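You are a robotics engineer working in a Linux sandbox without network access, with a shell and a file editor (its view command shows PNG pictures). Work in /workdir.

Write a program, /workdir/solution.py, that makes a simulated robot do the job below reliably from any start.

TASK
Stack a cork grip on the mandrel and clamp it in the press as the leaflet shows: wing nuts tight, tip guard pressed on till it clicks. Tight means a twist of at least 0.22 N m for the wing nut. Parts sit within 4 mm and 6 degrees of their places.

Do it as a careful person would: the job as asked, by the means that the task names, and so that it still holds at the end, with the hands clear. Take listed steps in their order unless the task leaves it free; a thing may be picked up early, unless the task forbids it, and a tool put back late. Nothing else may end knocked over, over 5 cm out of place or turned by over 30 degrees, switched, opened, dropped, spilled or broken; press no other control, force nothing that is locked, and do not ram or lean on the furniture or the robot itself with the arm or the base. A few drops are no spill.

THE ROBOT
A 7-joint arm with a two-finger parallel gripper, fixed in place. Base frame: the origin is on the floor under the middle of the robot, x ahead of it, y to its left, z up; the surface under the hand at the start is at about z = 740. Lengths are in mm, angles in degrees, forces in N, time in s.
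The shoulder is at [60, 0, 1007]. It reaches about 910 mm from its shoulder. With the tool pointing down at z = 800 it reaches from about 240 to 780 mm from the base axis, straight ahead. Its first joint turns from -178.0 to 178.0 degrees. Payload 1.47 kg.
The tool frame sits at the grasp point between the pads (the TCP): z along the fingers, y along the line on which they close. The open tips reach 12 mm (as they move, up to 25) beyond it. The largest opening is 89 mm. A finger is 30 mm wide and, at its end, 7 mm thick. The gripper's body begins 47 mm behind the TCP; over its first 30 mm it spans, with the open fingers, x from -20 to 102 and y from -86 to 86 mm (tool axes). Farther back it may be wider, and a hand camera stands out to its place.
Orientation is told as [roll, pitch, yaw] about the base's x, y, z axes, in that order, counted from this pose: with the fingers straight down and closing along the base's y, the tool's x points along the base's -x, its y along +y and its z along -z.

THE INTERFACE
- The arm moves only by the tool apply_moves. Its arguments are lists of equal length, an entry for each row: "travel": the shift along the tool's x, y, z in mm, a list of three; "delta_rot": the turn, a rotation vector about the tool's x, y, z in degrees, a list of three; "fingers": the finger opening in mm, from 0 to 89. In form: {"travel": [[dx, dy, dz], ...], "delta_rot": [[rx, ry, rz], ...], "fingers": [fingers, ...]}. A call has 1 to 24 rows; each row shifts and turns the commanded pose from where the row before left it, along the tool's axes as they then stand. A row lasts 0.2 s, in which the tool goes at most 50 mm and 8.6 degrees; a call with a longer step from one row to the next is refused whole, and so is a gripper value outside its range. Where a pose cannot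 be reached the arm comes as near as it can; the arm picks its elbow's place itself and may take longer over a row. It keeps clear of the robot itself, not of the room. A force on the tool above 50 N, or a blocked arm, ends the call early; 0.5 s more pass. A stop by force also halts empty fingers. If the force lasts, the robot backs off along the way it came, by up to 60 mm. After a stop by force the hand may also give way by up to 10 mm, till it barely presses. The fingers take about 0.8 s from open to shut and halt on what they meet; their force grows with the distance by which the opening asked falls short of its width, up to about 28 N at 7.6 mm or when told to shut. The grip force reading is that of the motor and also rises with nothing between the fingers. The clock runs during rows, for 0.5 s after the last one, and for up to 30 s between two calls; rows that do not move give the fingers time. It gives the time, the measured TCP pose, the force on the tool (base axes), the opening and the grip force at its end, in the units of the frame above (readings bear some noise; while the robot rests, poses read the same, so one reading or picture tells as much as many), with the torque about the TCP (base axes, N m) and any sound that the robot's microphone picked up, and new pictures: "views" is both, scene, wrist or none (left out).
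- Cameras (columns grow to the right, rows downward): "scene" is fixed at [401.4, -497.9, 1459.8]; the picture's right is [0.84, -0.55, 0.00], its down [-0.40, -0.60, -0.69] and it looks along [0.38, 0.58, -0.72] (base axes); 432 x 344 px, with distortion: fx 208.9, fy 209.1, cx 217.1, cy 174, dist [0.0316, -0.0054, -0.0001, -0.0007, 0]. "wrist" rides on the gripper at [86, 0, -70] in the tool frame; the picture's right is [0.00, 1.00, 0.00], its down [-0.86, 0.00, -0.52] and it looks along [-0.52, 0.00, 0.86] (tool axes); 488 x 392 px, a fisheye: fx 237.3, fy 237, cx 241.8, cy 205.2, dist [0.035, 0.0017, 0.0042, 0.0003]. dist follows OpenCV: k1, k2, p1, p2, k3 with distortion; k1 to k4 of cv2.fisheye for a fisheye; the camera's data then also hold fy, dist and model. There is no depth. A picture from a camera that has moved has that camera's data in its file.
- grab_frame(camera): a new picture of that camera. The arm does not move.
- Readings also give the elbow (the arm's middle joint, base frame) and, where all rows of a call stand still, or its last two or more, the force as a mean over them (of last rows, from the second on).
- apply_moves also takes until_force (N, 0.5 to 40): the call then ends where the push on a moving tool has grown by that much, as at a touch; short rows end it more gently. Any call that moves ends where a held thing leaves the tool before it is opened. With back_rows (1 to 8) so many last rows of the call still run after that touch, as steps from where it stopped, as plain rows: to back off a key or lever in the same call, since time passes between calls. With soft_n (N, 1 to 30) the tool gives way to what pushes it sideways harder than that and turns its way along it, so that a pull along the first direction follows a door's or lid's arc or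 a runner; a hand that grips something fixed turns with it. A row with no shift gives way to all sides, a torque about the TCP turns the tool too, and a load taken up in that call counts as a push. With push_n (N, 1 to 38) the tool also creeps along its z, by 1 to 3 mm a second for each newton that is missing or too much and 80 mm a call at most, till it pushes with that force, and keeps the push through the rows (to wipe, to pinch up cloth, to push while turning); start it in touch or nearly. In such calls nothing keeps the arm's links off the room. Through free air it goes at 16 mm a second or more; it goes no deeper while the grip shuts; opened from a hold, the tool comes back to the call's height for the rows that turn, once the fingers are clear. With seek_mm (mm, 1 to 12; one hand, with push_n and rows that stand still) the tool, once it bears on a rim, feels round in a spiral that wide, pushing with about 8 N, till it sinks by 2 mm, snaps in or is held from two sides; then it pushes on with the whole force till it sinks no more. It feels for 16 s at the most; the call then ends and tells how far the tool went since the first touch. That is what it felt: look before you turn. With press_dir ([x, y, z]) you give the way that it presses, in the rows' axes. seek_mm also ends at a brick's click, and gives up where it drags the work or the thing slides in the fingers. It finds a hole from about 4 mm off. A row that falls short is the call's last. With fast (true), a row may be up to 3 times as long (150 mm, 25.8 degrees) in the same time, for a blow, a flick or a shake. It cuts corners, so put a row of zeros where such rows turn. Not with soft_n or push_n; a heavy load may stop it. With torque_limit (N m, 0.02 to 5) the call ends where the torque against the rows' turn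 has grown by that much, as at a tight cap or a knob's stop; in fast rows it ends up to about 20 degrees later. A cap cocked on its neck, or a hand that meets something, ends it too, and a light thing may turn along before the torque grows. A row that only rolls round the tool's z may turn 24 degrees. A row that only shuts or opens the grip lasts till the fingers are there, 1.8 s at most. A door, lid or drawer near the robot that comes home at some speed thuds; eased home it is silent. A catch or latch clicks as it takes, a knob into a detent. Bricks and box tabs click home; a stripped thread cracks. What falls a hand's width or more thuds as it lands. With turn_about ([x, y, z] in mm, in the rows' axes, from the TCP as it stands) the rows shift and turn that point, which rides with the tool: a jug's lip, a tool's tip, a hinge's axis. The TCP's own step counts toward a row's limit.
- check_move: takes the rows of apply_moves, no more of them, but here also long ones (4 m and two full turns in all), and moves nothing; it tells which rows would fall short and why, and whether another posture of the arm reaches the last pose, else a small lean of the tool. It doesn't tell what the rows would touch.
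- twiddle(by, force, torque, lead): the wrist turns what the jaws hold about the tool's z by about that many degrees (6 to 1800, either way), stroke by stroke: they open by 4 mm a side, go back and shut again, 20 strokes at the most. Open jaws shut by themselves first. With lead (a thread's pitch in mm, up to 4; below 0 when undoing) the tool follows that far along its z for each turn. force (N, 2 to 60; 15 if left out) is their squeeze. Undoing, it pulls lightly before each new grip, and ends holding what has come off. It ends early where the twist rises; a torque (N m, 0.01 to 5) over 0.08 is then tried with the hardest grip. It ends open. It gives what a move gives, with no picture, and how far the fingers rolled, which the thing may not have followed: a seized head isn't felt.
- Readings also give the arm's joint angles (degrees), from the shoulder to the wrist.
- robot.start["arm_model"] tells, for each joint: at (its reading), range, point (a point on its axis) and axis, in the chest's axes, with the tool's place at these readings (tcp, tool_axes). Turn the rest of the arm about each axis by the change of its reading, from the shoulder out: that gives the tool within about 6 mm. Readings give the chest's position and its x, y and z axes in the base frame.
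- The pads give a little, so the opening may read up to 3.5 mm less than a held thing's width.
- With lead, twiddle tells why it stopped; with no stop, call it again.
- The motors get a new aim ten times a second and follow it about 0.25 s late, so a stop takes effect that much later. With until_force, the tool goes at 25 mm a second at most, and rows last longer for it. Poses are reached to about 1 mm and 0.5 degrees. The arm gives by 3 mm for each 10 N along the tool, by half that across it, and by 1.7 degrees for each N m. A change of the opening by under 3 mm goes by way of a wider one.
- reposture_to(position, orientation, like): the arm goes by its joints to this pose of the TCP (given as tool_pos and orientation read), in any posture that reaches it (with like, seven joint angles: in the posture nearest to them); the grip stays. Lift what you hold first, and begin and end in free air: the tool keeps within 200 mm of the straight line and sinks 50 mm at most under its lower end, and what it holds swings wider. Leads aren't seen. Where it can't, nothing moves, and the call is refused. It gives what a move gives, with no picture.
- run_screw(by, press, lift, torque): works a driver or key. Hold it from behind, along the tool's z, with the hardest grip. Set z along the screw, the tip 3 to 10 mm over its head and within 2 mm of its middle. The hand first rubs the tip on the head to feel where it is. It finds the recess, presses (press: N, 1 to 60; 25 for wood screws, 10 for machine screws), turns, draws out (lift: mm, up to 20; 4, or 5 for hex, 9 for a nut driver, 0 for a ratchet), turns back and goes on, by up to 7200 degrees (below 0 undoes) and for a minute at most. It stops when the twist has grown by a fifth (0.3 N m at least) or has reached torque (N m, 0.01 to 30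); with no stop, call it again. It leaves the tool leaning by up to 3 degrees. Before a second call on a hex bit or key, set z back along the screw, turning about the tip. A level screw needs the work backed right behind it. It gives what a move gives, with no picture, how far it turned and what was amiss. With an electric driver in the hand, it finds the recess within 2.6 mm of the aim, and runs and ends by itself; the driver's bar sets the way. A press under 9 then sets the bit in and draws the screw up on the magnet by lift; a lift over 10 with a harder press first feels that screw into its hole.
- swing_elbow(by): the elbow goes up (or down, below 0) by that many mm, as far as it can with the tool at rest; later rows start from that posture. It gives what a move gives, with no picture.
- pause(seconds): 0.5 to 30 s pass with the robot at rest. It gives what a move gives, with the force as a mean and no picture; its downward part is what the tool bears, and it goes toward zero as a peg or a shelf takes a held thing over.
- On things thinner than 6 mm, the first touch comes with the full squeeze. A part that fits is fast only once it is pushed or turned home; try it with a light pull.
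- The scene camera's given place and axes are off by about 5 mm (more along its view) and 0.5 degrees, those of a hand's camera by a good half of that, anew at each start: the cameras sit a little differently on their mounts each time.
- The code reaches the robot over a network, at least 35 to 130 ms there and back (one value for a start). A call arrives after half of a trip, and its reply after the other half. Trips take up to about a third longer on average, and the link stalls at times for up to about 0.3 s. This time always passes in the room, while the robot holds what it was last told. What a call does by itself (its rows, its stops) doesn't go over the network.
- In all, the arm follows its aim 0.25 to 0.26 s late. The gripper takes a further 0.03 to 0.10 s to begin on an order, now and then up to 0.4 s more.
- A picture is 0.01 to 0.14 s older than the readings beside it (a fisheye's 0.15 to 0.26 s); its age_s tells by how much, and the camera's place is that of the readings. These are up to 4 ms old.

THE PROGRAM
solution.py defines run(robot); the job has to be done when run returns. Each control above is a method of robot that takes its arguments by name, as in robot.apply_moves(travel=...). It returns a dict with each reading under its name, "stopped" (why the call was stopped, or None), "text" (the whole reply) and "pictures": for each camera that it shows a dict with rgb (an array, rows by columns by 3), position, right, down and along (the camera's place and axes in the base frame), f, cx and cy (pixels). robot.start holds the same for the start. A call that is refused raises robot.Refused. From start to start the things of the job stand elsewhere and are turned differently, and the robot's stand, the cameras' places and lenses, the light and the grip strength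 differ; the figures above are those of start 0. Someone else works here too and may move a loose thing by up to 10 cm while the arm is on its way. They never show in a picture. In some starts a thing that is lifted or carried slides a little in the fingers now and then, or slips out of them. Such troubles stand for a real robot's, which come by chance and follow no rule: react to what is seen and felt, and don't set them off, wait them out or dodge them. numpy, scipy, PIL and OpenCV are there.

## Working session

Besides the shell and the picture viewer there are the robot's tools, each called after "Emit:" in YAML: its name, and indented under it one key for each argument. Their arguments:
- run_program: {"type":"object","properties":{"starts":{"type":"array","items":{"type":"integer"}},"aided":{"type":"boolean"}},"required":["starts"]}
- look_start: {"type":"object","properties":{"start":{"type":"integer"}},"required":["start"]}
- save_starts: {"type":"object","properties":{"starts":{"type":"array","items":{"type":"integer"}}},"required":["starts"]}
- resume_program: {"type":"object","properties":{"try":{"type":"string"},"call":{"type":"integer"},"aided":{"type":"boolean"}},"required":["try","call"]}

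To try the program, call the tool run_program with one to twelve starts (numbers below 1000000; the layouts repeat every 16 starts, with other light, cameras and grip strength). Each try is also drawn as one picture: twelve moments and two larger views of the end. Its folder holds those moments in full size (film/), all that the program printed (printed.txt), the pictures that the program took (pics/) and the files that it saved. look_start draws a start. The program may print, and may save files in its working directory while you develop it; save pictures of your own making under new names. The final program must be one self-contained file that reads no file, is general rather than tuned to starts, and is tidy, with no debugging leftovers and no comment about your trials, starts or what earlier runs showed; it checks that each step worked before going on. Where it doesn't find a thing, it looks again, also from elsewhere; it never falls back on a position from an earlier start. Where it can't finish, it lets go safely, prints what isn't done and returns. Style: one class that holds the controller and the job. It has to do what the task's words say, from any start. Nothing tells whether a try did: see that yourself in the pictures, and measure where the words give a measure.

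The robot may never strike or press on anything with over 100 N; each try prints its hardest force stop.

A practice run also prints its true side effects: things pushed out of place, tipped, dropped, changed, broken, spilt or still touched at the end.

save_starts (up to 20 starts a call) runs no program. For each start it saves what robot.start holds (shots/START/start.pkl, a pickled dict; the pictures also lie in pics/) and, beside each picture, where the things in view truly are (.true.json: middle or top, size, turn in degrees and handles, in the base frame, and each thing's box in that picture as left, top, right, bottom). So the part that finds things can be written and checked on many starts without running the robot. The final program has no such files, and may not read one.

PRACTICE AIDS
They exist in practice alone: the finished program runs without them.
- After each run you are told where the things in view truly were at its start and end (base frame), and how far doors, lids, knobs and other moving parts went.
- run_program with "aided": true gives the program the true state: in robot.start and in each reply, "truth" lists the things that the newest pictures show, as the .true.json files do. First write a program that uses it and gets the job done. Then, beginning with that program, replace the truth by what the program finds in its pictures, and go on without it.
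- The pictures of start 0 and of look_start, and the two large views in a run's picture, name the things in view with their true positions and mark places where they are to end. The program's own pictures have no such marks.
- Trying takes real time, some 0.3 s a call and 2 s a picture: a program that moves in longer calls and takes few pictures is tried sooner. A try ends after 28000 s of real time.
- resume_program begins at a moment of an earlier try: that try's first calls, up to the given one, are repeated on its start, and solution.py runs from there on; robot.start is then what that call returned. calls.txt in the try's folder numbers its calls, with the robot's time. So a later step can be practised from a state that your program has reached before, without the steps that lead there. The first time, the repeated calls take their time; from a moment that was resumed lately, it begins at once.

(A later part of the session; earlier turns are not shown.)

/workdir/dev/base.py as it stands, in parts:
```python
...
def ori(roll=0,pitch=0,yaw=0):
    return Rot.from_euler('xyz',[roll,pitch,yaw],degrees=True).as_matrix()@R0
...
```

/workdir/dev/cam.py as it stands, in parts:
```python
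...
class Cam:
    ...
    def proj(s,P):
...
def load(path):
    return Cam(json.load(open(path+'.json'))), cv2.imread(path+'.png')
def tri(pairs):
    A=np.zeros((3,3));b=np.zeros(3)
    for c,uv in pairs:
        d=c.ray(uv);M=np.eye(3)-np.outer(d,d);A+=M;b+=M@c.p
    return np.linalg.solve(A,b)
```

View /tmp/a.png

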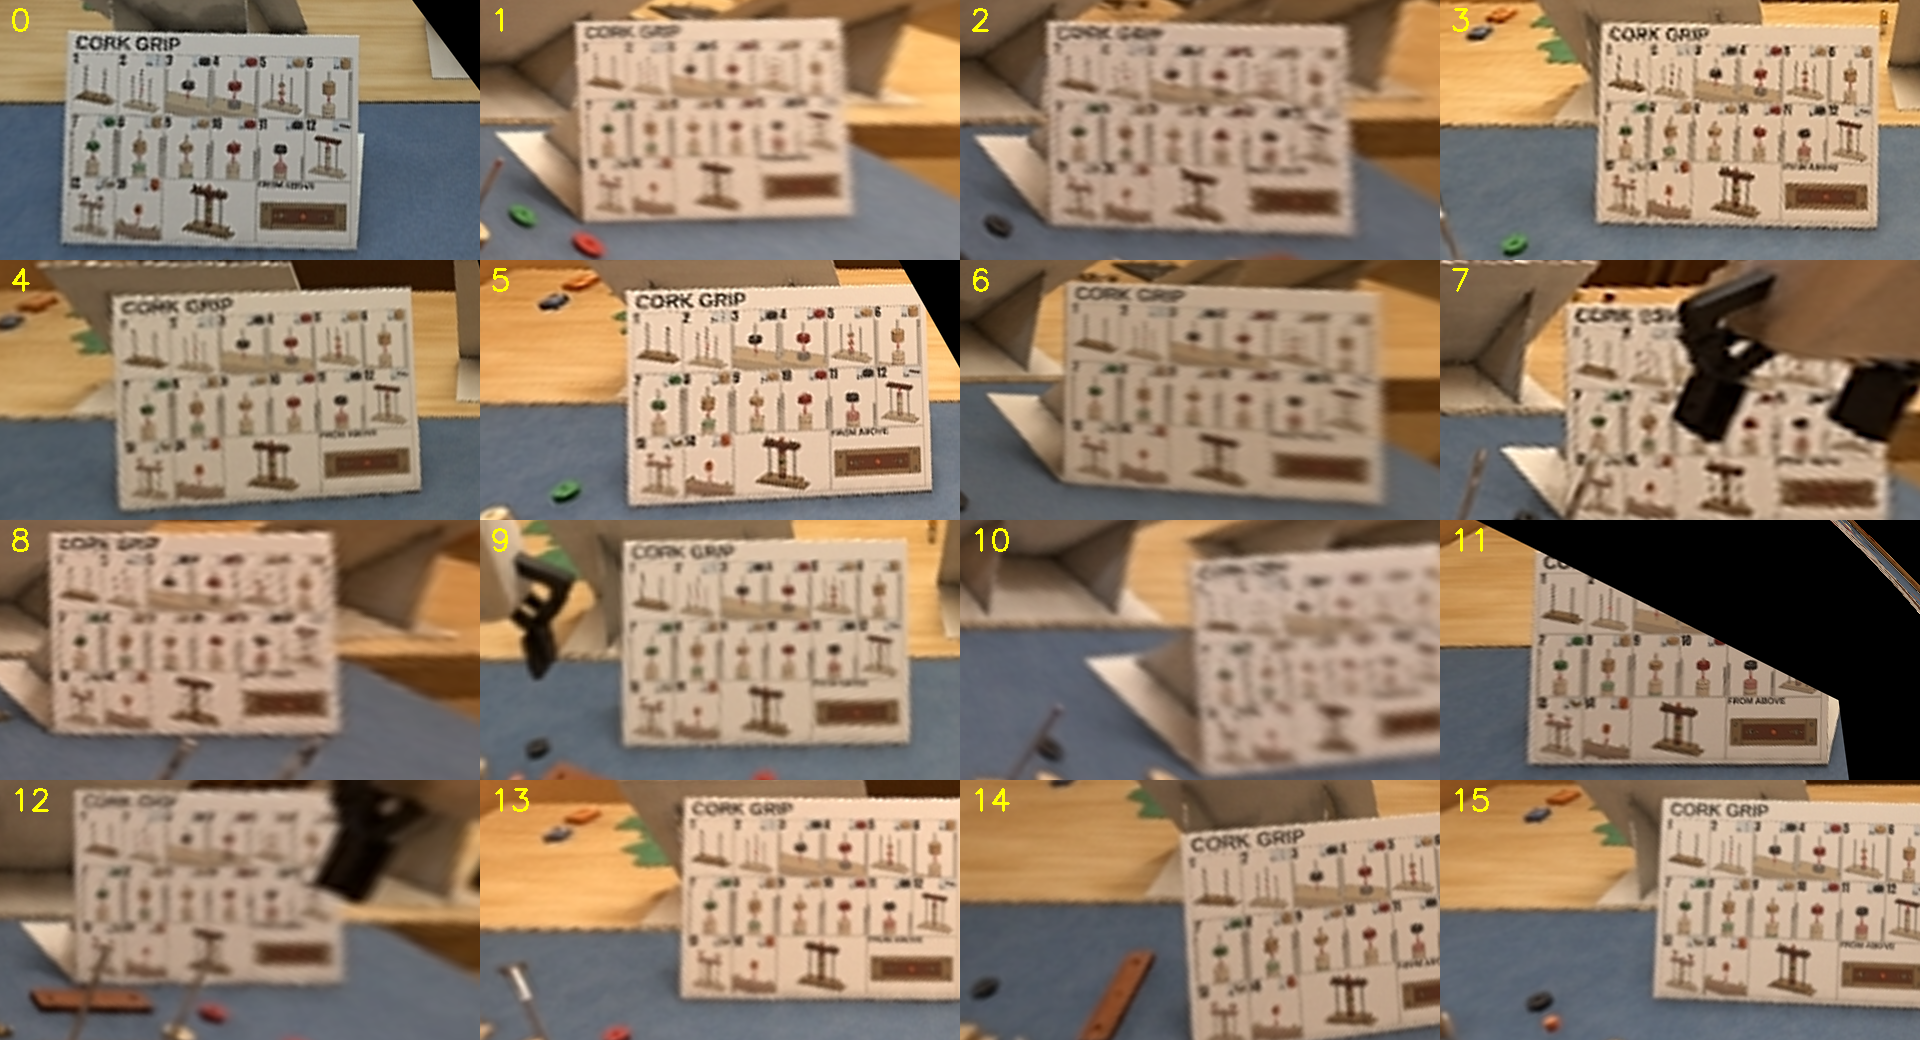

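Emit:
run_program:
  starts: [0]
  aided: true

```text
start 0: the program ran to its end; ended at 75 s after 33 calls; force stops 0; side effects: none; picture: runs/004_start0/film.png
truly, at the start (base frame, mm): steel mandrel middle [731.0, 198.0, 851.0], turned 90.0 degrees; black cork ring middle [664.0, 267.0, 746.0], turned -89.0 degrees; red cork ring middle [643.0, -374.0, 746.0], turned -79.0 degrees; plain cork ring middle [766.0, 159.0, 746.0], turned 92.0 degrees; plain cork ring middle [497.0, 28.0, 746.0], turned -106.0 degrees; long cork ring middle [689.0, 83.0, 753.0], turned 4.0 degrees; green cork ring middle [721.0, -28.0, 746.0], turned 134.0 degrees; long cork ring middle [444.0, -3.0, 753.0], turned -173.0 degrees; plain cork ring middle [606.0, 233.0, 746.0], turned -105.0 degrees; red cork ring middle [418.0, -94.0, 746.0], turned -139.0 degrees; black cork ring middle [676.0, 349.0, 746.0], turned 50.0 degrees; press bar middle [521.0, -184.0, 747.0], turned 12.0 degrees; wing nut middle [508.0, 160.0, 750.0], turned 52.0 degrees; wing nut middle [730.0, -289.0, 750.0], turned 12.0 degrees; tip guard middle [306.0, -232.0, 749.0], turned 137.0 degrees
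truly, at the end (base frame, mm): steel mandrel middle [731.0, 198.0, 851.0], turned 90.0 degrees; black cork ring middle [664.0, 267.0, 746.0], turned -89.0 degrees; red cork ring middle [643.0, -374.0, 746.0], turned -79.0 degrees; plain cork ring middle [766.0, 159.0, 746.0], turned 92.0 degrees; plain cork ring middle [497.0, 28.0, 746.0], turned -106.0 degrees; long cork ring middle [689.0, 83.0, 753.0], turned 4.0 degrees; green cork ring middle [721.0, -28.0, 746.0], turned 134.0 degrees; long cork ring middle [444.0, -3.0, 753.0], turned -173.0 degrees; plain cork ring middle [606.0, 233.0, 746.0], turned -105.0 degrees; red cork ring middle [418.0, -94.0, 746.0], turned -139.0 degrees; black cork ring middle [676.0, 349.0, 746.0], turned 50.0 degrees; press bar middle [521.0, -184.0, 747.0], turned 12.0 degrees; wing nut middle [508.0, 160.0, 750.0], turned 52.0 degrees; wing nut middle [730.0, -289.0, 750.0], turned 12.0 degrees; tip guard middle [307.0, -232.0, 749.0], turned 135.0 degrees
, -0.6] T [0.0, 0.03, 0.0] gap 88.8 0.2 J [1.0, 12.9, 2.5, 95.4, -0.6, 71.6, 3.5] None 
[560, 30, 975]
 t 23.6 [559.9, 30.4, 973.8] [-0.2, -0.2, 179.6] F [-0.6, 0.2, 0.6] T [0.0, -0.04, 0.01] gap 88.8 0.1 J [0.9, 5.9, 2.6, 108.8, 0.0, 65.6, 3.9] None 
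[603, 30, 990]
 t 27.0 [603.0, 29.6, 991.5] [-0.1, 0.2, 90.1] F [-0.1, -0.2, 0.5] T [-0.01, -0.02, 0.0] gap 88.8 0.1 J [6.5, 13.4, -3.7, 96.1, 0.7, 70.4, 92.5] None 
[603, 30, 990]
 t 33.5 [603.8, 29.4, 989.9] [-0.4, 0.1, -90.1] F [-0.4, -0.5, -0.2] T [0.02, 0.0, -0.02] gap 88.8 0.1 J [-7.9, 14.2, 12.5, 95.6, -3.1, 70.9, -84.7] None 
[690, 198, 985]
 t 36.9 [689.3, 197.8, 985.0] [-0.2, 0.1, -179.8] F [0.3, -0.2, 0.6] T [-0.02, 0.0, 0.0] gap 88.8 0.1 J [15.7, 41.8, 3.2, 54.3, -2.0, 83.8, 18.1] None 
[508, 160, 790]
 t 42.2 [506.9, 159.5, 791.8] [-0.2, -0.1, -110.0] F [-0.7, 0.3, 0.9] T [0.03, 0.02, 0.01] gap 88.8 0.1 J [8.7, 17.4, 11.0, 127.1, -5.5, 36.1, -46.4] None 
[508, 160, 790]
 t 48.8 [508.0, 160.3, 791.0] [0.2, 0.0, 159.9] F [-0.3, 0.8, 0.5] T [0.02, -0.01, 0.05] gap 88.8 0.1 J [8.9, 17.7, 10.8, 126.8, -5.8, 36.0, 44.0] None 
[497, 28, 790]
 t 55.7 [496.4, 29.7, 790.1] [-0.1, -0.1, -90.0] F [-0.5, -0.5, 0.8] T [-0.01, 0.01, 0.0] gap 88.8 0.0 J [3.7, 11.8, 0.2, 135.4, -0.2, 32.9, -85.9] None 
[450, -184, 830]
 t 62.0 [450.0, -183.4, 831.4] [0.0, 0.0, 179.9] F [0.0, 0.2, -0.6] T [0.04, -0.01, -0.01] gap 88.8 0.0 J [-14.8, 5.2, -10.4, 135.6, 1.5, 39.4, -26.1] None 
[306, -232, 780]
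 t 66.8 [307.5, -231.3, 779.5] [-0.2, -0.1, 180.0] F [0.6, 0.0, 0.1] T [-0.03, -0.03, 0.02] gap 88.8 0.1 J [-18.4, -1.6, -24.9, 155.7, -1.4, 25.9, -42.0] None 
 t 68.7 [307.4, -231.3, 779.4] [-0.2, -0.1, 180.0] F [0.3, -0.3, 0.5] T [-0.02, -0.01, 0.01] gap 60.1 0.1 J [-18.4, -1.7, -24.9, 155.8, -1.4, 25.9, -42.0] None 
 t 70.5 [307.4, -231.3, 779.4] [-0.2, -0.1, 180.0] F [-0.2, -0.5, 0.0] T [0.01, -0.01, -0.04] gap 32.2 0.1 J [-18.4, -1.7, -24.9, 155.8, -1.4, 25.9, -42.0] None 
 t 72.3 [307.4, -231.3, 779.4] [-0.2, -0.1, 180.0] F [0.1, -0.2, 0.2] T [-0.02, 0.0, 0.03] gap 16.1 0.0 J [-18.4, -1.6, -24.9, 155.8, -1.4, 25.9, -42.0] None 
 t 73.5 [308.9, -232.2, 783.5] [0.0, 0.2, 180.0] F [-0.1, -0.1, 2.8] T [0.04, 0.01, -0.01] gap 5.7 0.1 J [-18.5, -2.4, -25.0, 155.7, -2.0, 26.4, -41.7] stopped in row 2: the held thing left the tool; the commanded pose is now the measured one 
 t 75.2 [308.9, -232.2, 783.5] [0.0, 0.2, -180.0] F [-0.2, 0.2, 0.6] T [0.01, 0.04, 0.0] gap 0.0 17.1 J [-18.5, -2.4, -25.0, 155.7, -2.0, 26.4, -41.7] None
```

```bash
cd /workdir; head -c 3500 runs/004_start0/printed.txt; ls runs/004_start0/pics | grep png | tr '\n' ' '; cat > dev/mont.py <<'EOF'
import cv2,sys,numpy as np
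def mont(files,out='/tmp/a.png',cols=2,scale=2,crop=None):
    ims=[]
    for f in files:
        im=cv2.imread(f) if isinstance(f,str) else f
        if crop: im=im[crop[1]:crop[3],crop[0]:crop[2]]
        im=cv2.resize(im,None,fx=scale,fy=scale,interpolation=cv2.INTER_CUBIC)
        if isinstance(f,str): cv2.putText(im,f.split('/')[-1][:-4],(5,18),0,.6,(0,255,255),1)
        ims.append(im)
    h=max(i.shape[0] for i in ims);w=max(i.shape[1] for i in ims)
    ims=[cv2.copyMakeBorder(i,0,h-i.shape[0],0,w-i.shape[1],0) for i in ims]
    while len(ims)%cols: ims.append(np.zeros_like(ims[0]))
    cv2.imwrite(out,np.vstack([np.hstack(ims[i:i+cols]) for i in range(0,len(ims),cols)]))
EOF
python -c "
import sys;sys.path.insert(0,'dev')
from mont import *;import glob
mont(sorted(glob.glob('runs/004_start0/pics/*scene.png'))[1:5],scale=1.6)
w=sorted(glob.glob('runs/004_start0/pics/*wrist.png'))
print(w)
mont(w[3:7],'/tmp/b.png',scale=1.7);mont(w[7:13],'/tmp/c.png',cols=3,scale=1.3)
"
```

```text
repo t 3.5 [450.1, -0.3, 1120.5] [0.1, -0.1, -179.9] F [-0.2, 0.4, -0.1] T [0.03, -0.01, 0.03] gap 88.6 0.0 J [1.5, -16.1, -1.2, 108.3, -0.5, 87.9, 0.3] None 
t: 3.5
tool_pos: [450.1, -0.3, 1120.5]
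orientation: [0.1, -0.1, -179.9]
force: [-0.2, 0.4, -0.1]
torque: [0.03, -0.01, 0.03]
finger_gap: 88.6
grip_force: 0.0
joint angles: [1.5, -16.1, -1.2, 108.3, -0.5, 87.9, 0.3]
elbow: [30.5, -1.6, 1300.1]
chest position: [0.0, -0.1, 1006.9]
chest axes: [[1.0, 0.0, 0.0], [0.0, 1.0, 0.0], [0.0, 0.0, 1.0]]
 t 7.6 [632.4, -377.9, 1219.9] [89.8, 43.9, -123.6] F [-0.4, -0.3, 0.0] T [-0.03, -0.03, -0.02] gap 88.6 0.0 J [-60.2, 7.9, 28.0, 94.9, -175.0, 11.9, 125.3] None 
 t 9.6 [635.3, -379.4, 1221.2] [90.2, 43.5, -123.1] F [0.5, -0.4, -0.4] T [-0.01, 0.01, 0.0] gap 32.5 0.1 J [-60.1, 8.6, 28.1, 94.1, -175.6, 12.0, 125.1] None 
 t 13.1 [636.6, -379.5, 1221.2] [90.0, -46.4, -123.2] F [0.2, -1.3, 0.6] T [0.0, 0.01, -0.02] gap 88.8 0.0 J [-54.7, 8.5, 22.5, 93.7, -176.5, 11.7, 36.9] None 
 t 15.1 [635.2, -379.4, 1221.0] [90.0, -46.4, -123.2] F [-0.2, -0.3, 0.0] T [0.0, -0.01, 0.01] gap 32.2 0.1 J [-55.6, 8.3, 23.3, 94.0, -176.5, 11.7, 36.9] None 
 t 18.9 [452.3, 0.4, 1123.2] [0.0, 0.0, -179.9] F [0.4, -0.5, -0.6] T [0.01, 0.08, -0.03] gap 88.8 0.1 J [-35.0, -18.4, 28.3, 107.3, 8.6, 88.9, -8.2] None 
repo t 20.3 [450.3, -0.2, 1120.0] [0.0, 0.1, -179.9] F [0.2, -0.2, -0.5] T [-0.01, -0.04, 0.01] gap 88.8 0.2 J [-0.6, -16.3, 0.5, 108.6, 0.1, 87.6, -0.2] None 
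t: 20.3
tool_pos: [450.3, -0.2, 1120.0]
orientation: [0.0, 0.1, -179.9]
force: [0.2, -0.2, -0.5]
torque: [-0.01, -0.04, 0.01]
finger_gap: 88.8
grip_force: 0.2
joint angles: [-0.6, -16.3, 0.5, 108.6, 0.1, 87.6, -0.2]
elbow: [26.7, 1.7, 1303.3]
chest position: [0.0, -0.1, 1006.9]
chest axes: [[1.0, 0.0, 0.0], [0.0, 1.0, 0.0], [0.0, 0.0, 1.0]]
[603, 30, 1000]
 t 22.2 [601.8, 30.3, 1000.4] [0.0, 0.1, -179.9] F [-1.1, 0.6, -0.6] T [0.0, 0.03, 0.0] gap 88.8 0.2 J [1.0, 12.9, 2.5, 95.4, -0.6, 71.6, 3.5] None 
[560, 30, 975]
 t 23.6 [559.9, 30.4, 973.8] [-0.2, -0.2, 179.6] F [-0.6, 0.2, 0.6] T [0.0, -0.04, 0.01] gap 88.8 0.1 J [0.9, 5.9, 2.6, 108.8, 0.0, 65.6, 3.9] None 
[603, 30, 990]
 t 27.0 [603.0, 29.6, 991.5] [-0.1, 0.2, 90.1] F [-0.1, -0.2, 0.5] T [-0.01, -0.02, 0.0] gap 88.8 0.1 J [6.5, 13.4, -3.7, 96.1, 0.7, 70.4, 92.5] None 
[603, 30, 990]
 t 33.5 [603.8, 29.4, 989.9] [-0.4, 0.1, -90.1] F [-0.4, -0.5, -0.2] T [0.02, 0.0, -0.02] gap 88.8 0.1 J [-7.9, 14.2, 12.5, 95.6, -3.1, 70.9, -84.7] None 
[690, 198, 985]
 t 36.9 [689.3, 197.8, 985.0] [-0.2, 0.1, -179.8] F [0.3, -0.2, 0.6] T [-0.02, 0.0, 0.0] gap 88.8 0.1 J [15.7, 41.8, 3.2, 54.3, -2.0, 83.8, 18.1] None 
[508, 160, 790]
 t 42.2 [506.9, 159.5, 791.8] [-0.2, -0.1, -110.0] F [-0.7, 0.3, 0.9] T [0.03, 0.02, 0.01] gap 88.8 0.1 J [8.7, 17.4, 11.0, 127.1, -5.5, 36.1, -46.4] None 
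[508, 160, 790]
 t 48.8 [508.0, 160.3, 791.0] [0.2, 0.0, 159.9] F [-0.3, 0.8, 0.5] T [0.02, -0.01, 0.05] gap 88.8 0.1 J [8.9, 17.7, 10.8, 126.8, -5.8, 36.0, 44.0] None 
[497, 28, 790]
 t 55.7 [496.4, 29.7, 790.1] [-0.1, -0.1, -90.0] F [-0.5, -0.5, 0.8] T [-0.01, 0.01, 0.0] gap 88.8 0.0 J [3.7, 11.8, 0.2, 135.4, -0.2, 32.9, -85.9] None 
[450, -184, 830]
 t 62.0 [450.0, -183.4, 831.4] [0.0, 0.0, 179.9] F [0.0, 0.2, -0.6] T [0.04, -0.01, -0.01] gap 88.8 0.0 J [-14.8, 5.2, -10.4, 135.6, 1.5, 39.4, -26.1] None 
[306, -232, 780]
 t 66.8 [307.5, -231.3, 779.5] [-0.2, -0.1, 180.0] F [0.6, 0.0, 0.1] T [-0.03, -0.03, 0.02] gap 88.8 0.1 J [-18.4, -1.6, -24.9, 155.7, -1.4, 25.9, -42.0] None 
 000_scene.png 000_wrist.png 002_scene.png 003_scene.png 003_wrist.png 004_scene.png 005_scene.png 005_wrist.png 009_wrist.png 010_wrist.png 011_wrist.png 015_wrist.png 016_wrist.png 020_wrist.png 024_wrist.png 028_wrist.png 032_wrist.png 036_wrist.png 037_wrist.png 039_wrist.png 040_wrist.png 041_wrist.png 042_wrist.png ['runs/004_start0/pics/000_wrist.png', 'runs/004_start0/pics/003_wrist.png', 'runs/004_start0/pics/005_wrist.png', 'runs/004_start0/pics/009_wrist.png', 'runs/004_start0/pics/010_wrist.png', 'runs/004_start0/pics/011_wrist.png', 'runs/004_start0/pics/015_wrist.png', 'runs/004_start0/pics/016_wrist.png', 'runs/004_start0/pics/020_wrist.png', 'runs/004_start0/pics/024_wrist.png', 'runs/004_start0/pics/028_wrist.png', 'runs/004_start0/pics/032_wrist.png', 'runs/004_start0/pics/036_wrist.png', 'runs/004_start0/pics/037_wrist.png', 'runs/004_start0/pics/039_wrist.png', 'runs/004_start0/pics/040_wrist.png', 'runs/004_start0/pics/041_wrist.png', 'runs/004_start0/pics/042_wrist.png']
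```

View /tmp/a.png

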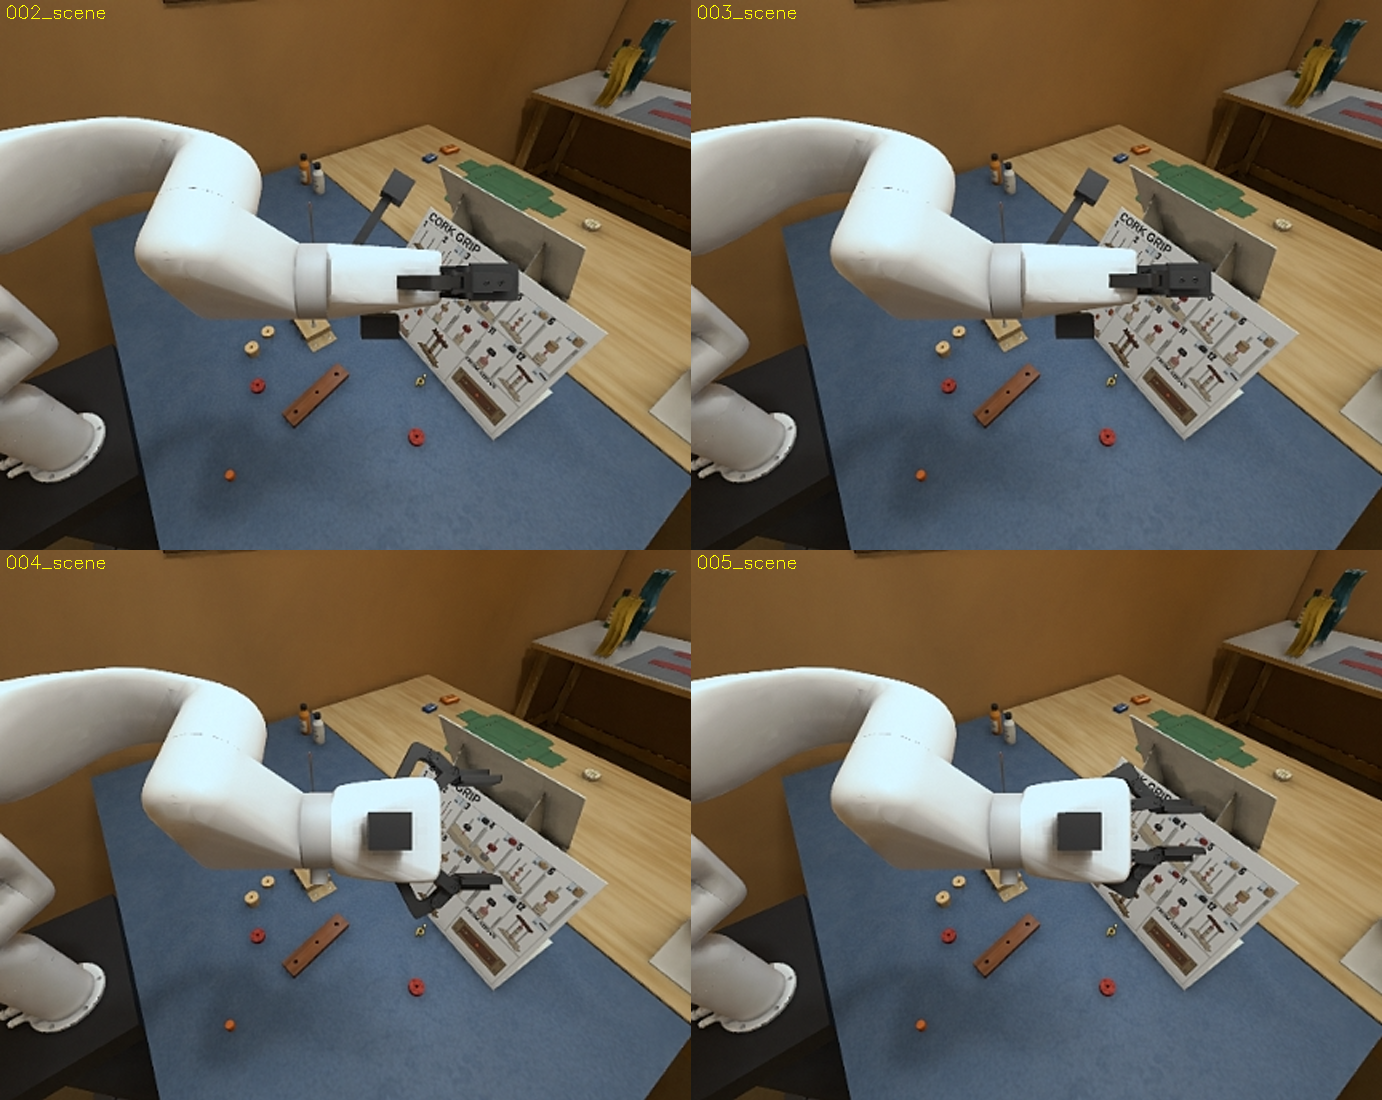

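View /tmp/b.png

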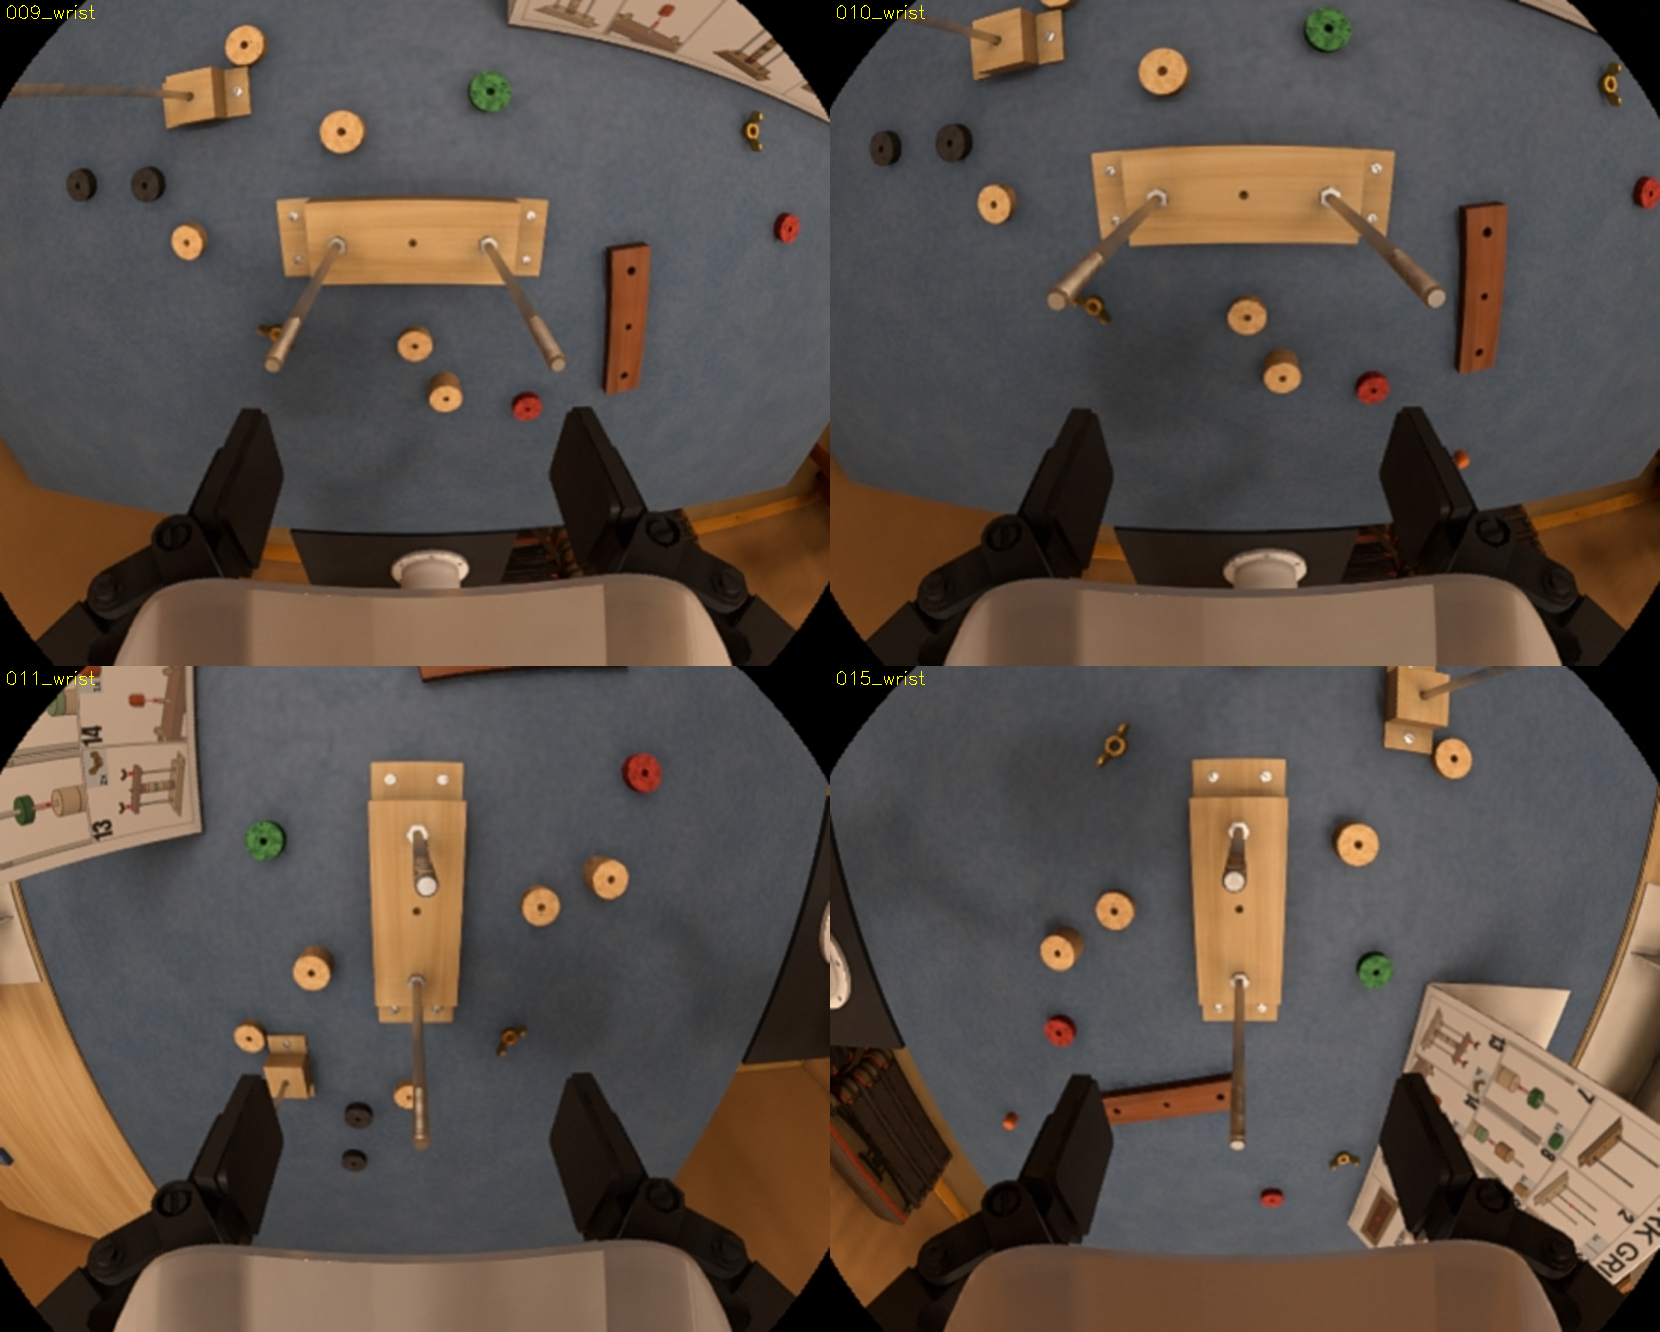

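View /tmp/c.png

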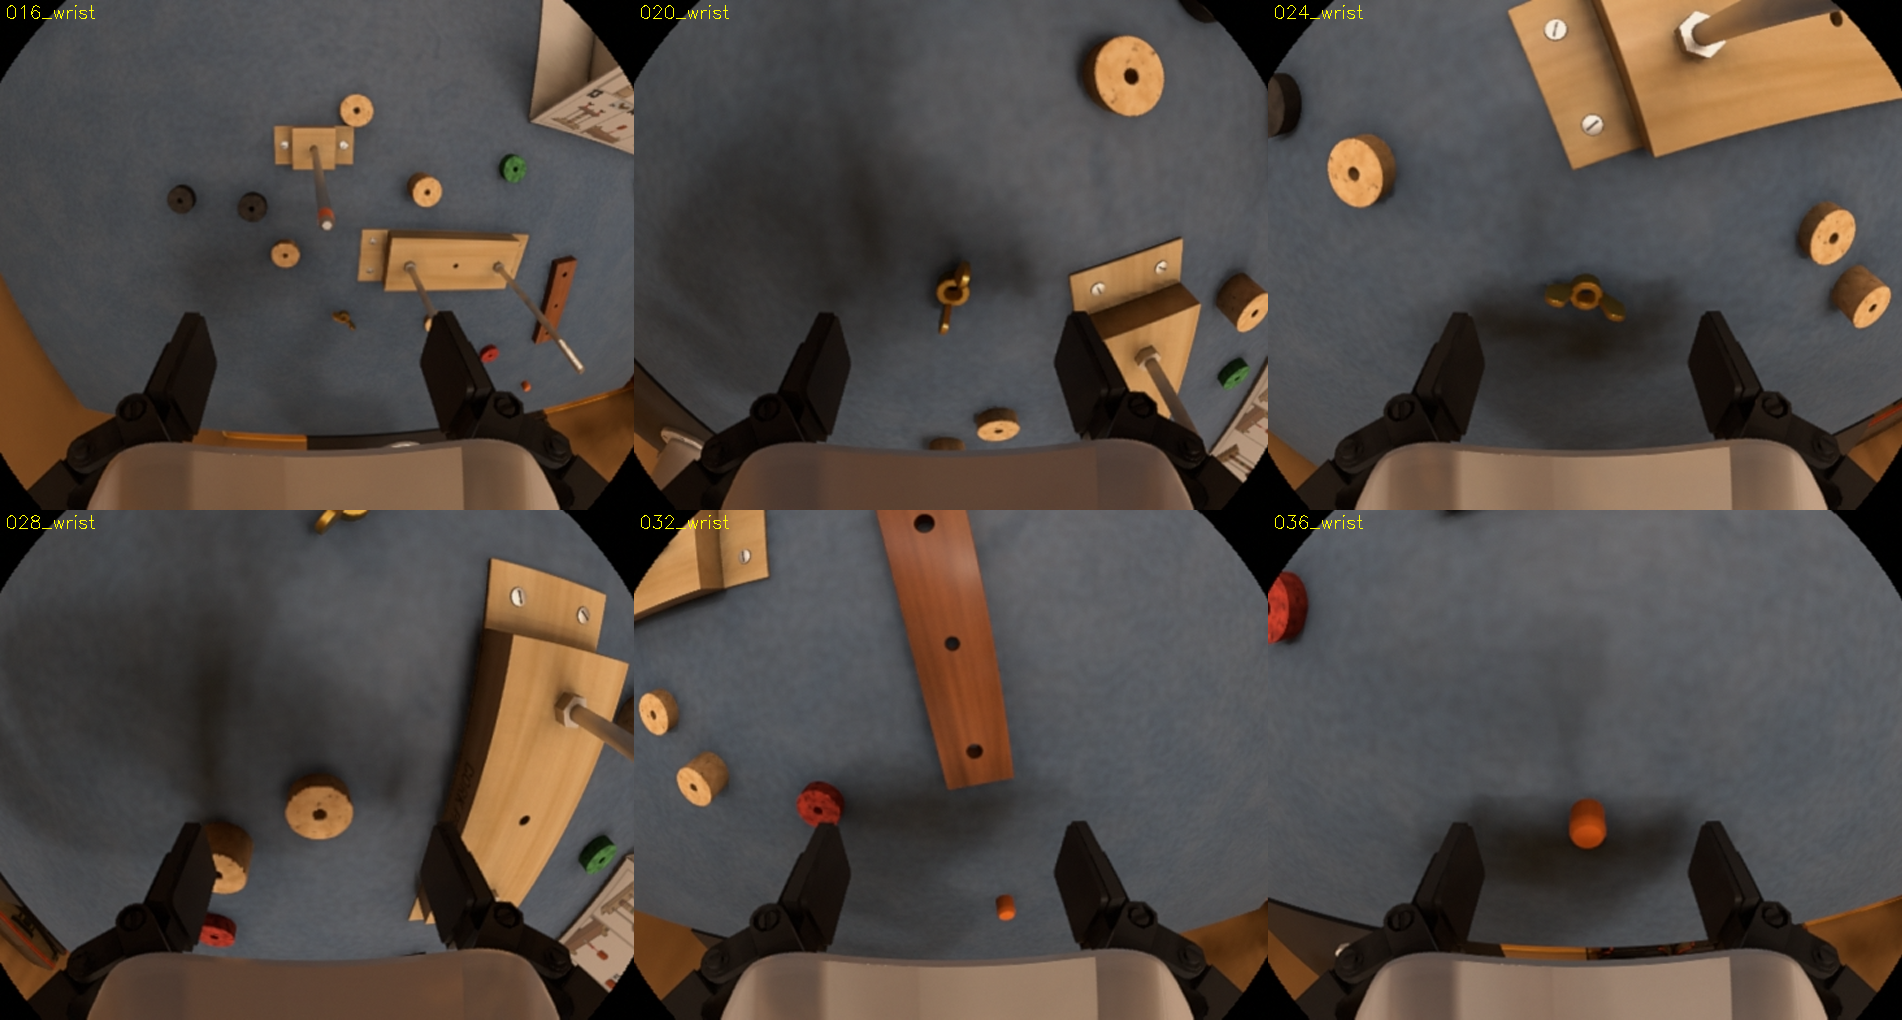

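```bash
cd /workdir/dev; python -c "
from cam import *; from base import ori
ims=[]
for f,p,o,ax in [('002_scene',[632.4,-377.9,1219.9],[89.8,43.9,-123.6],0),('003_scene',[635.3,-379.4,1221.2],[90.2,43.5,-123.1],0),('004_scene',[636.6,-379.5,1221.2],[90.0,-46.4,-123.2],1),('005_scene',[635.2,-379.4,1221.0],[90.0,-46.4,-123.2],1)]:
    c,im=load('../runs/004_start0/pics/'+f); R=ori(*o)
    z,a=np.meshgrid(np.arange(-360,40,.5),np.arange(120,-110,-.5))
    P=np.array(p)+z[...,None]*R[:,2]+a[...,None]*R[:,ax]
    w=cv2.remap(im,c.proj(P).astype(np.float32),None,cv2.INTER_CUBIC)
    for t in range(-350,40,50): cv2.line(w,((t+360)*2,0),((t+360)*2,460),(0,255,0),1); cv2.putText(w,str(t),((t+360)*2,12),0,.45,(0,255,255))
    for t in range(-100,120,25): cv2.line(w,(0,(120-t)*2),(800,(120-t)*2),(0,160,0),1); cv2.putText(w,str(t),(0,(120-t)*2),0,.45,(0,255,255))
    ims.append(w)
cv2.imwrite('/tmp/a.png',np.vstack([np.hstack(ims[:2]),np.hstack(ims[2:])]))
from mont import *
mont(['../runs/004_start0/pics/%03d_wrist.png'%i for i in (36,37,39,40,41,42)],'/tmp/b.png',cols=3,scale=2,crop=(110,190,390,392))
"
```

```text
(no output)
```

View /tmp/a.png

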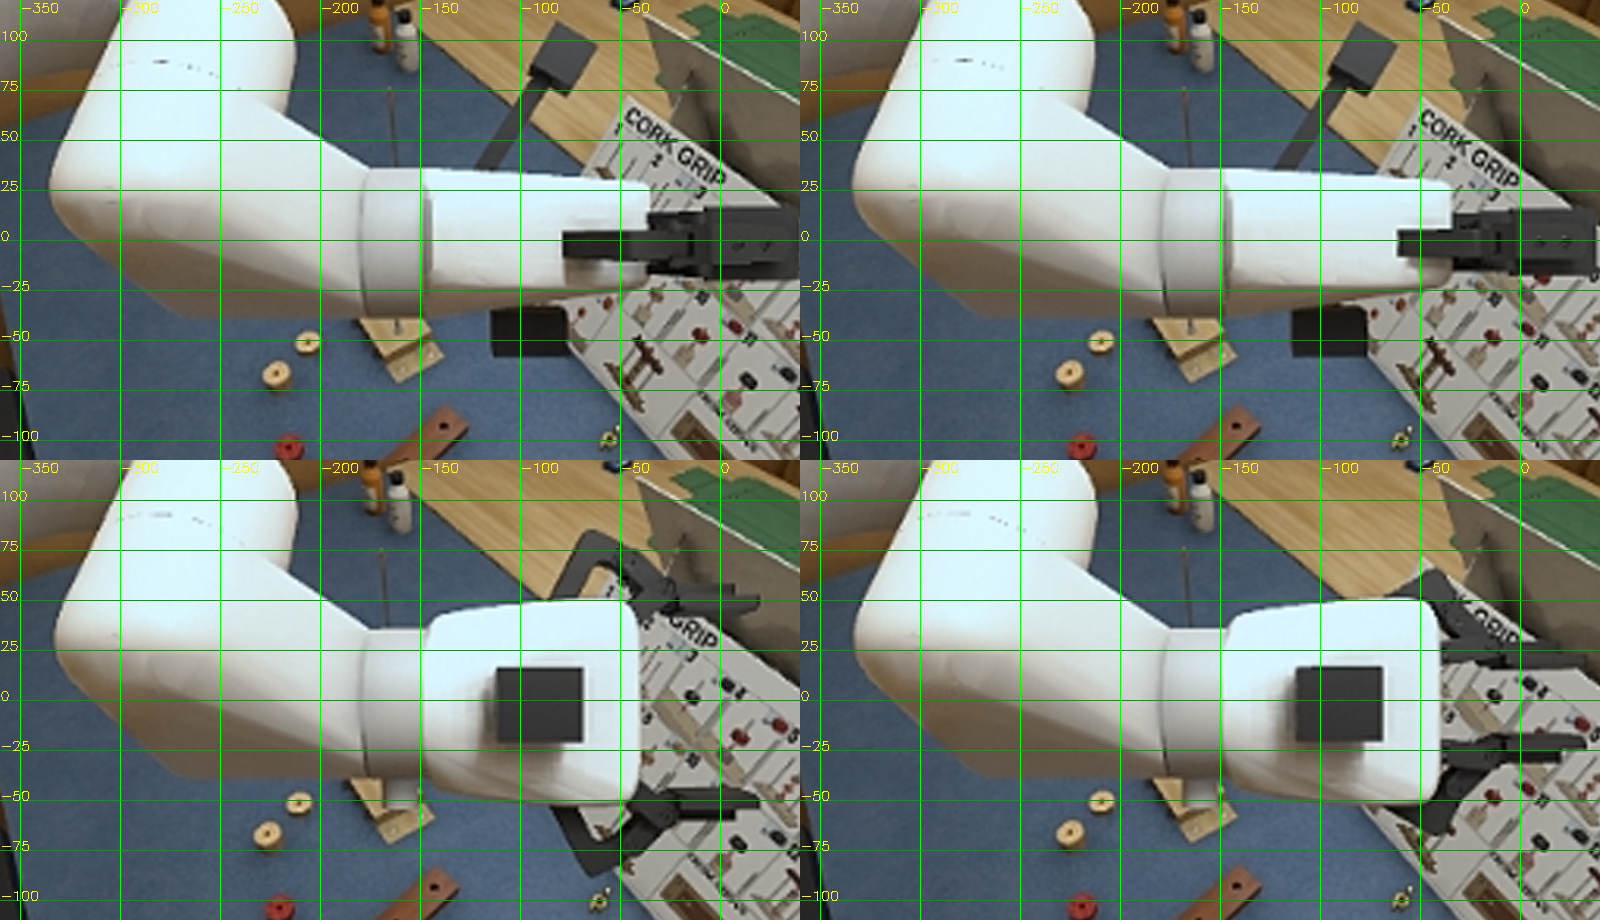

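View /tmp/b.png

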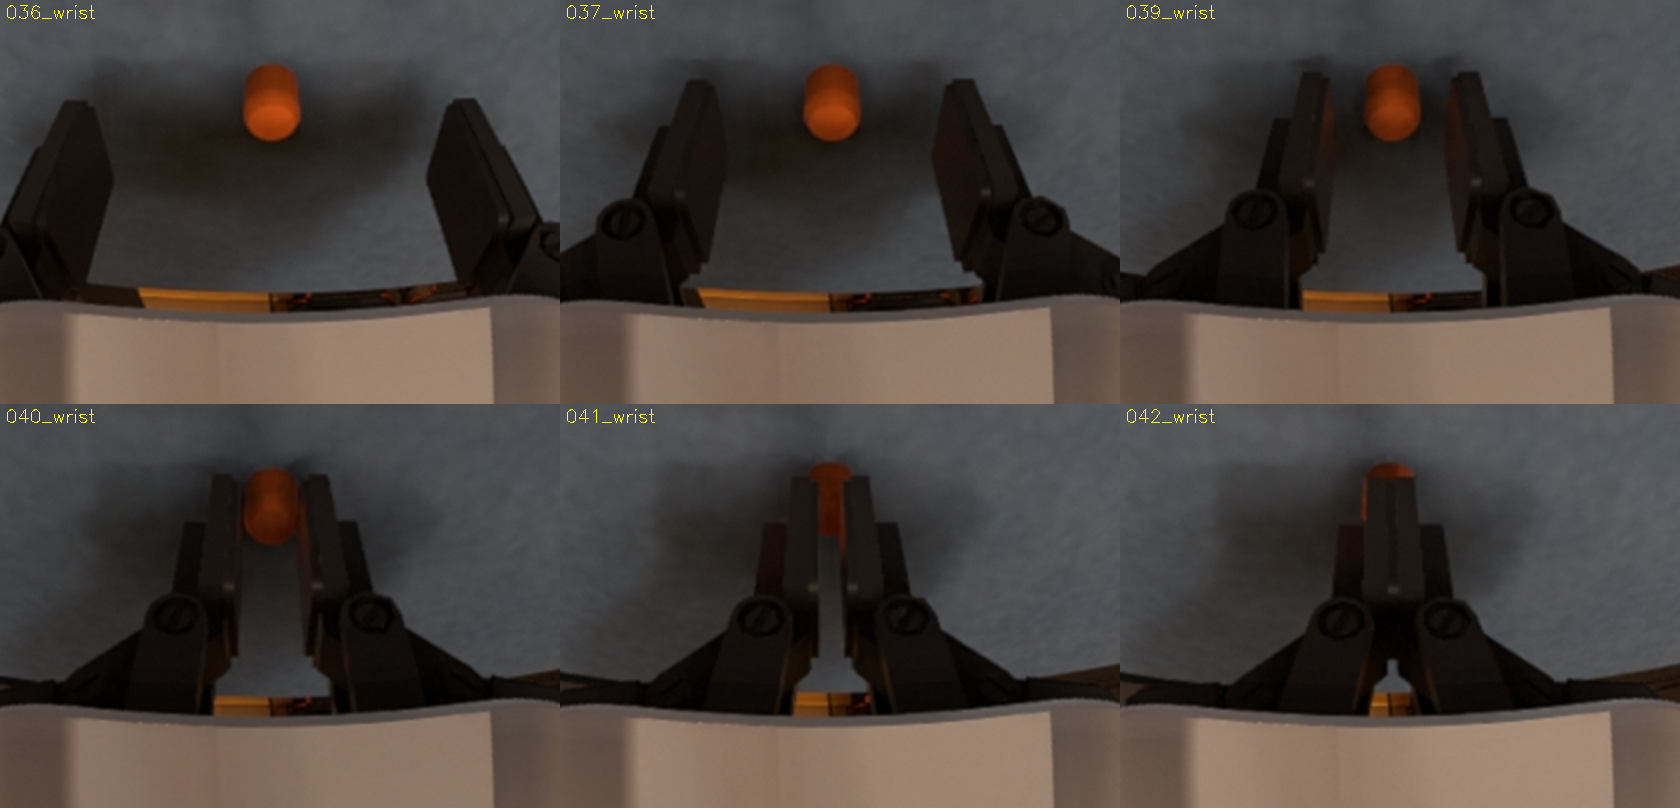

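```bash
cd /workdir/dev; cat > ba0.py <<'EOF'
from cam import *
from scipy.optimize import least_squares
from scipy.spatial.transform import Rotation as Rot
import copy
np.set_printoptions(precision=2,suppress=True)
D='../runs/004_start0/pics/%03d_wrist'
V={i:load(D%i) for i in (9,10,11,15,16,20,24,28,32)}
pts={'hole':[603,30,760],'p1':[497,28,752.7],'p2':[606,233,752.7],'p3':[766,159,752.7],'l1':[444,-3,765.4],'l2':[689,83,765.4],'g':[721,-28,752.7],'r':[418,-94,752.7],'b0':[521,-184,755],'b1':[521+58.7,-184+12.5,755],'b2':[521-58.7,-184-12.5,755]}
def adj(c,x):
    c=copy.copy(c); c.p=c.p+x[:3]@c.R; c.R=Rot.from_rotvec(x[3:6],degrees=True).as_matrix()@c.R
    if len(x)>6: c.f=c.f*(1+x[6]/100)
    return c
def dark(im,uv,r):
    g=im[...,1:].astype(float).max(-1)
    x,y=int(round(uv[0])),int(round(uv[1])); s=int(r*1.2+4)
    if x<s+12 or y<s+12 or x>487-s-12 or y>391-s-12: return None
    gb=cv2.GaussianBlur(g,(0,0),r*.5)-cv2.GaussianBlur(g,(0,0),r*1.3)
    w=gb[y-s:y+s+1,x-s:x+s+1]; j,i=np.unravel_index(w.argmin(),w.shape); c=np.array([x-s+i,y-s+j],float)
    Y,X=np.mgrid[:392,:488]
    for _ in range(4):
        d=np.hypot(X-c[0],Y-c[1]); bg=np.median(g[(d>r+1.5)&(d<r+3)]); lo=g[d<r].min()
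        if lo>bg*.7: return None
        m=d<r+2; wt=np.clip((bg-g[m])/(bg-lo)-.25,0,.5); c=np.array([X[m]@wt,Y[m]@wt])/wt.sum()
    return c
x=np.zeros(7); names=list(pts); P=np.array([pts[n] for n in names],float)
for it in range(3):
    obs=[]
    for i,(c,im) in V.items():
        a=adj(c,x)
        for k in range(len(P)):
            uv=a.proj(P[k]); r=3.5*237/np.linalg.norm(P[k]-a.p)
            if uv[1]>240 and it==0 or uv[1]>330: continue
            o=dark(im,uv,r)
            if o is not None and np.linalg.norm(o-uv)<(7 if it==0 else 2): obs.append((i,k,o))
    def res(v):
        Q=v[7:].reshape(-1,3); A={i:adj(V[i][0],v[:7]) for i in V}
        return np.concatenate([A[i].proj(Q[k])-o for i,k,o in obs]+[v[:3]/30,v[3:6]/3,v[6:7]/3,(Q-P).ravel()/100])
    s=least_squares(res,np.r_[x,P.ravel()],loss='soft_l1',f_scale=.3); x=s.x[:7]; P=s.x[7:].reshape(-1,3)
    r=s.fun[:2*len(obs)].reshape(-1,2); print(len(obs),x,np.median(np.linalg.norm(r,axis=1)))
for k,n in enumerate(names): print(n,P[k],pts[n],sum(o[1]==k for o in obs))
for i in V: print(i,r[[o[0]==i for o in obs]].mean(0),r[[o[0]==i for o in obs]].std(0))
A={i:adj(V[i][0],x) for i in V}
def T(l):
    pr=[(A[i],np.array(uv)) for i,uv in l]; p=tri(pr); return p,[a.proj(p)-uv for a,uv in pr]
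f=lambda x,y,ox,oy,s=1.7:((x-ox)/s-.5+.5/s,(y-oy)/s-.5+.5/s)
print('postL',T([(9,f(273,366,0,0)),(10,f(1057,301,830,0)),(11,f(422,1143,0,666)),(15,f(1234,881,830,666))]))
print('postR',T([(9,f(558,365,0,0)),(10,f(1436,299,830,0)),(11,f(426,885,0,666)),(15,f(1238,1143,830,666))]))
np.save('/tmp/x0.npy',x)
# ortho of base top
ims=[]
for i,z in ((10,P[0,2]),(11,P[0,2]),(32,755),(24,752.7)):
    cx,cy={10:(603,30),11:(603,30),32:(521,-184),24:(606,200)}[i]
    a,b=np.meshgrid(np.arange(-125,125,.25),np.arange(-45,45,.25))
    if i==32: Q=np.stack([cx+a*np.cos(.21)+b*np.sin(.21),cy+a*np.sin(.21)-b*np.cos(.21),z+0*a],-1)
    else: Q=np.stack([cx+b,cy+a,z+0*a],-1)
    w=cv2.remap(V[i][1],A[i].proj(Q).astype(np.float32),None,cv2.INTER_CUBIC)
    w[::40,::4]=(0,255,0); w[::4,20::40]=(0,255,0)
    ims.append(w)
cv2.imwrite('/tmp/a.png',np.vstack(ims))
EOF
python ba0.py
```

```text
46 [-1.9   1.83 -6.5   0.09 -0.16 -0.31 -0.03] 0.11459716303379257
56 [-1.98  2.09 -7.11  0.13 -0.18 -0.27 -0.04] 0.12649042500097107
56 [-1.98  2.37 -7.57  0.13 -0.18 -0.27 -0.04] 0.1260207831173481
hole [600.45  29.35 765.65] [603, 30, 760] 6
p1 [497.19  27.01 753.19] [497, 28, 752.7] 6
p2 [606.51 232.23 752.84] [606, 233, 752.7] 5
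p3 [766.8  158.23 752.64] [766, 159, 752.7] 4
l1 [444.28  -3.82 765.8 ] [444, -3, 765.4] 6
l2 [689.03  81.83 765.03] [689, 83, 765.4] 5
g [721.08 -29.29 753.93] [721, -28, 752.7] 5
r [418.35 -94.45 752.76] [418, -94, 752.7] 6
b0 [ 520.87 -184.6   755.73] [521, -184, 755] 5
b1 [ 579.22 -172.95  754.72] [579.7, -171.5, 755] 4
b2 [ 462.11 -197.1   755.35] [462.3, -196.5, 755] 4
9 [-0.01  0.11] [0.07 0.1 ]
10 [ 0.01 -0.09] [0.16 0.11]
11 [ 0.04 -0.05] [0.13 0.06]
15 [ 0.09 -0.03] [0.1  0.06]
16 [-0.03  0.11] [0.15 0.13]
20 [-0.03 -0.03] [0. 0.]
24 [-0.13 -0.15] [0.11 0.08]
28 [-0.05  0.02] [0.05 0.13]
32 [-0.07  0.06] [0.1  0.16]
postL (array([599.89,  89.14, 941.31]), [array([-0.02, -0.48]), array([-0.  ,  0.18]), array([-0.02,  0.17]), array([-0.38,  0.19])])
postR (array([600.1 , -30.6 , 941.72]), [array([-0.32, -0.48]), array([-0.11, -0.64]), array([0.38, 0.13]), array([-0.41,  0.64])])
```

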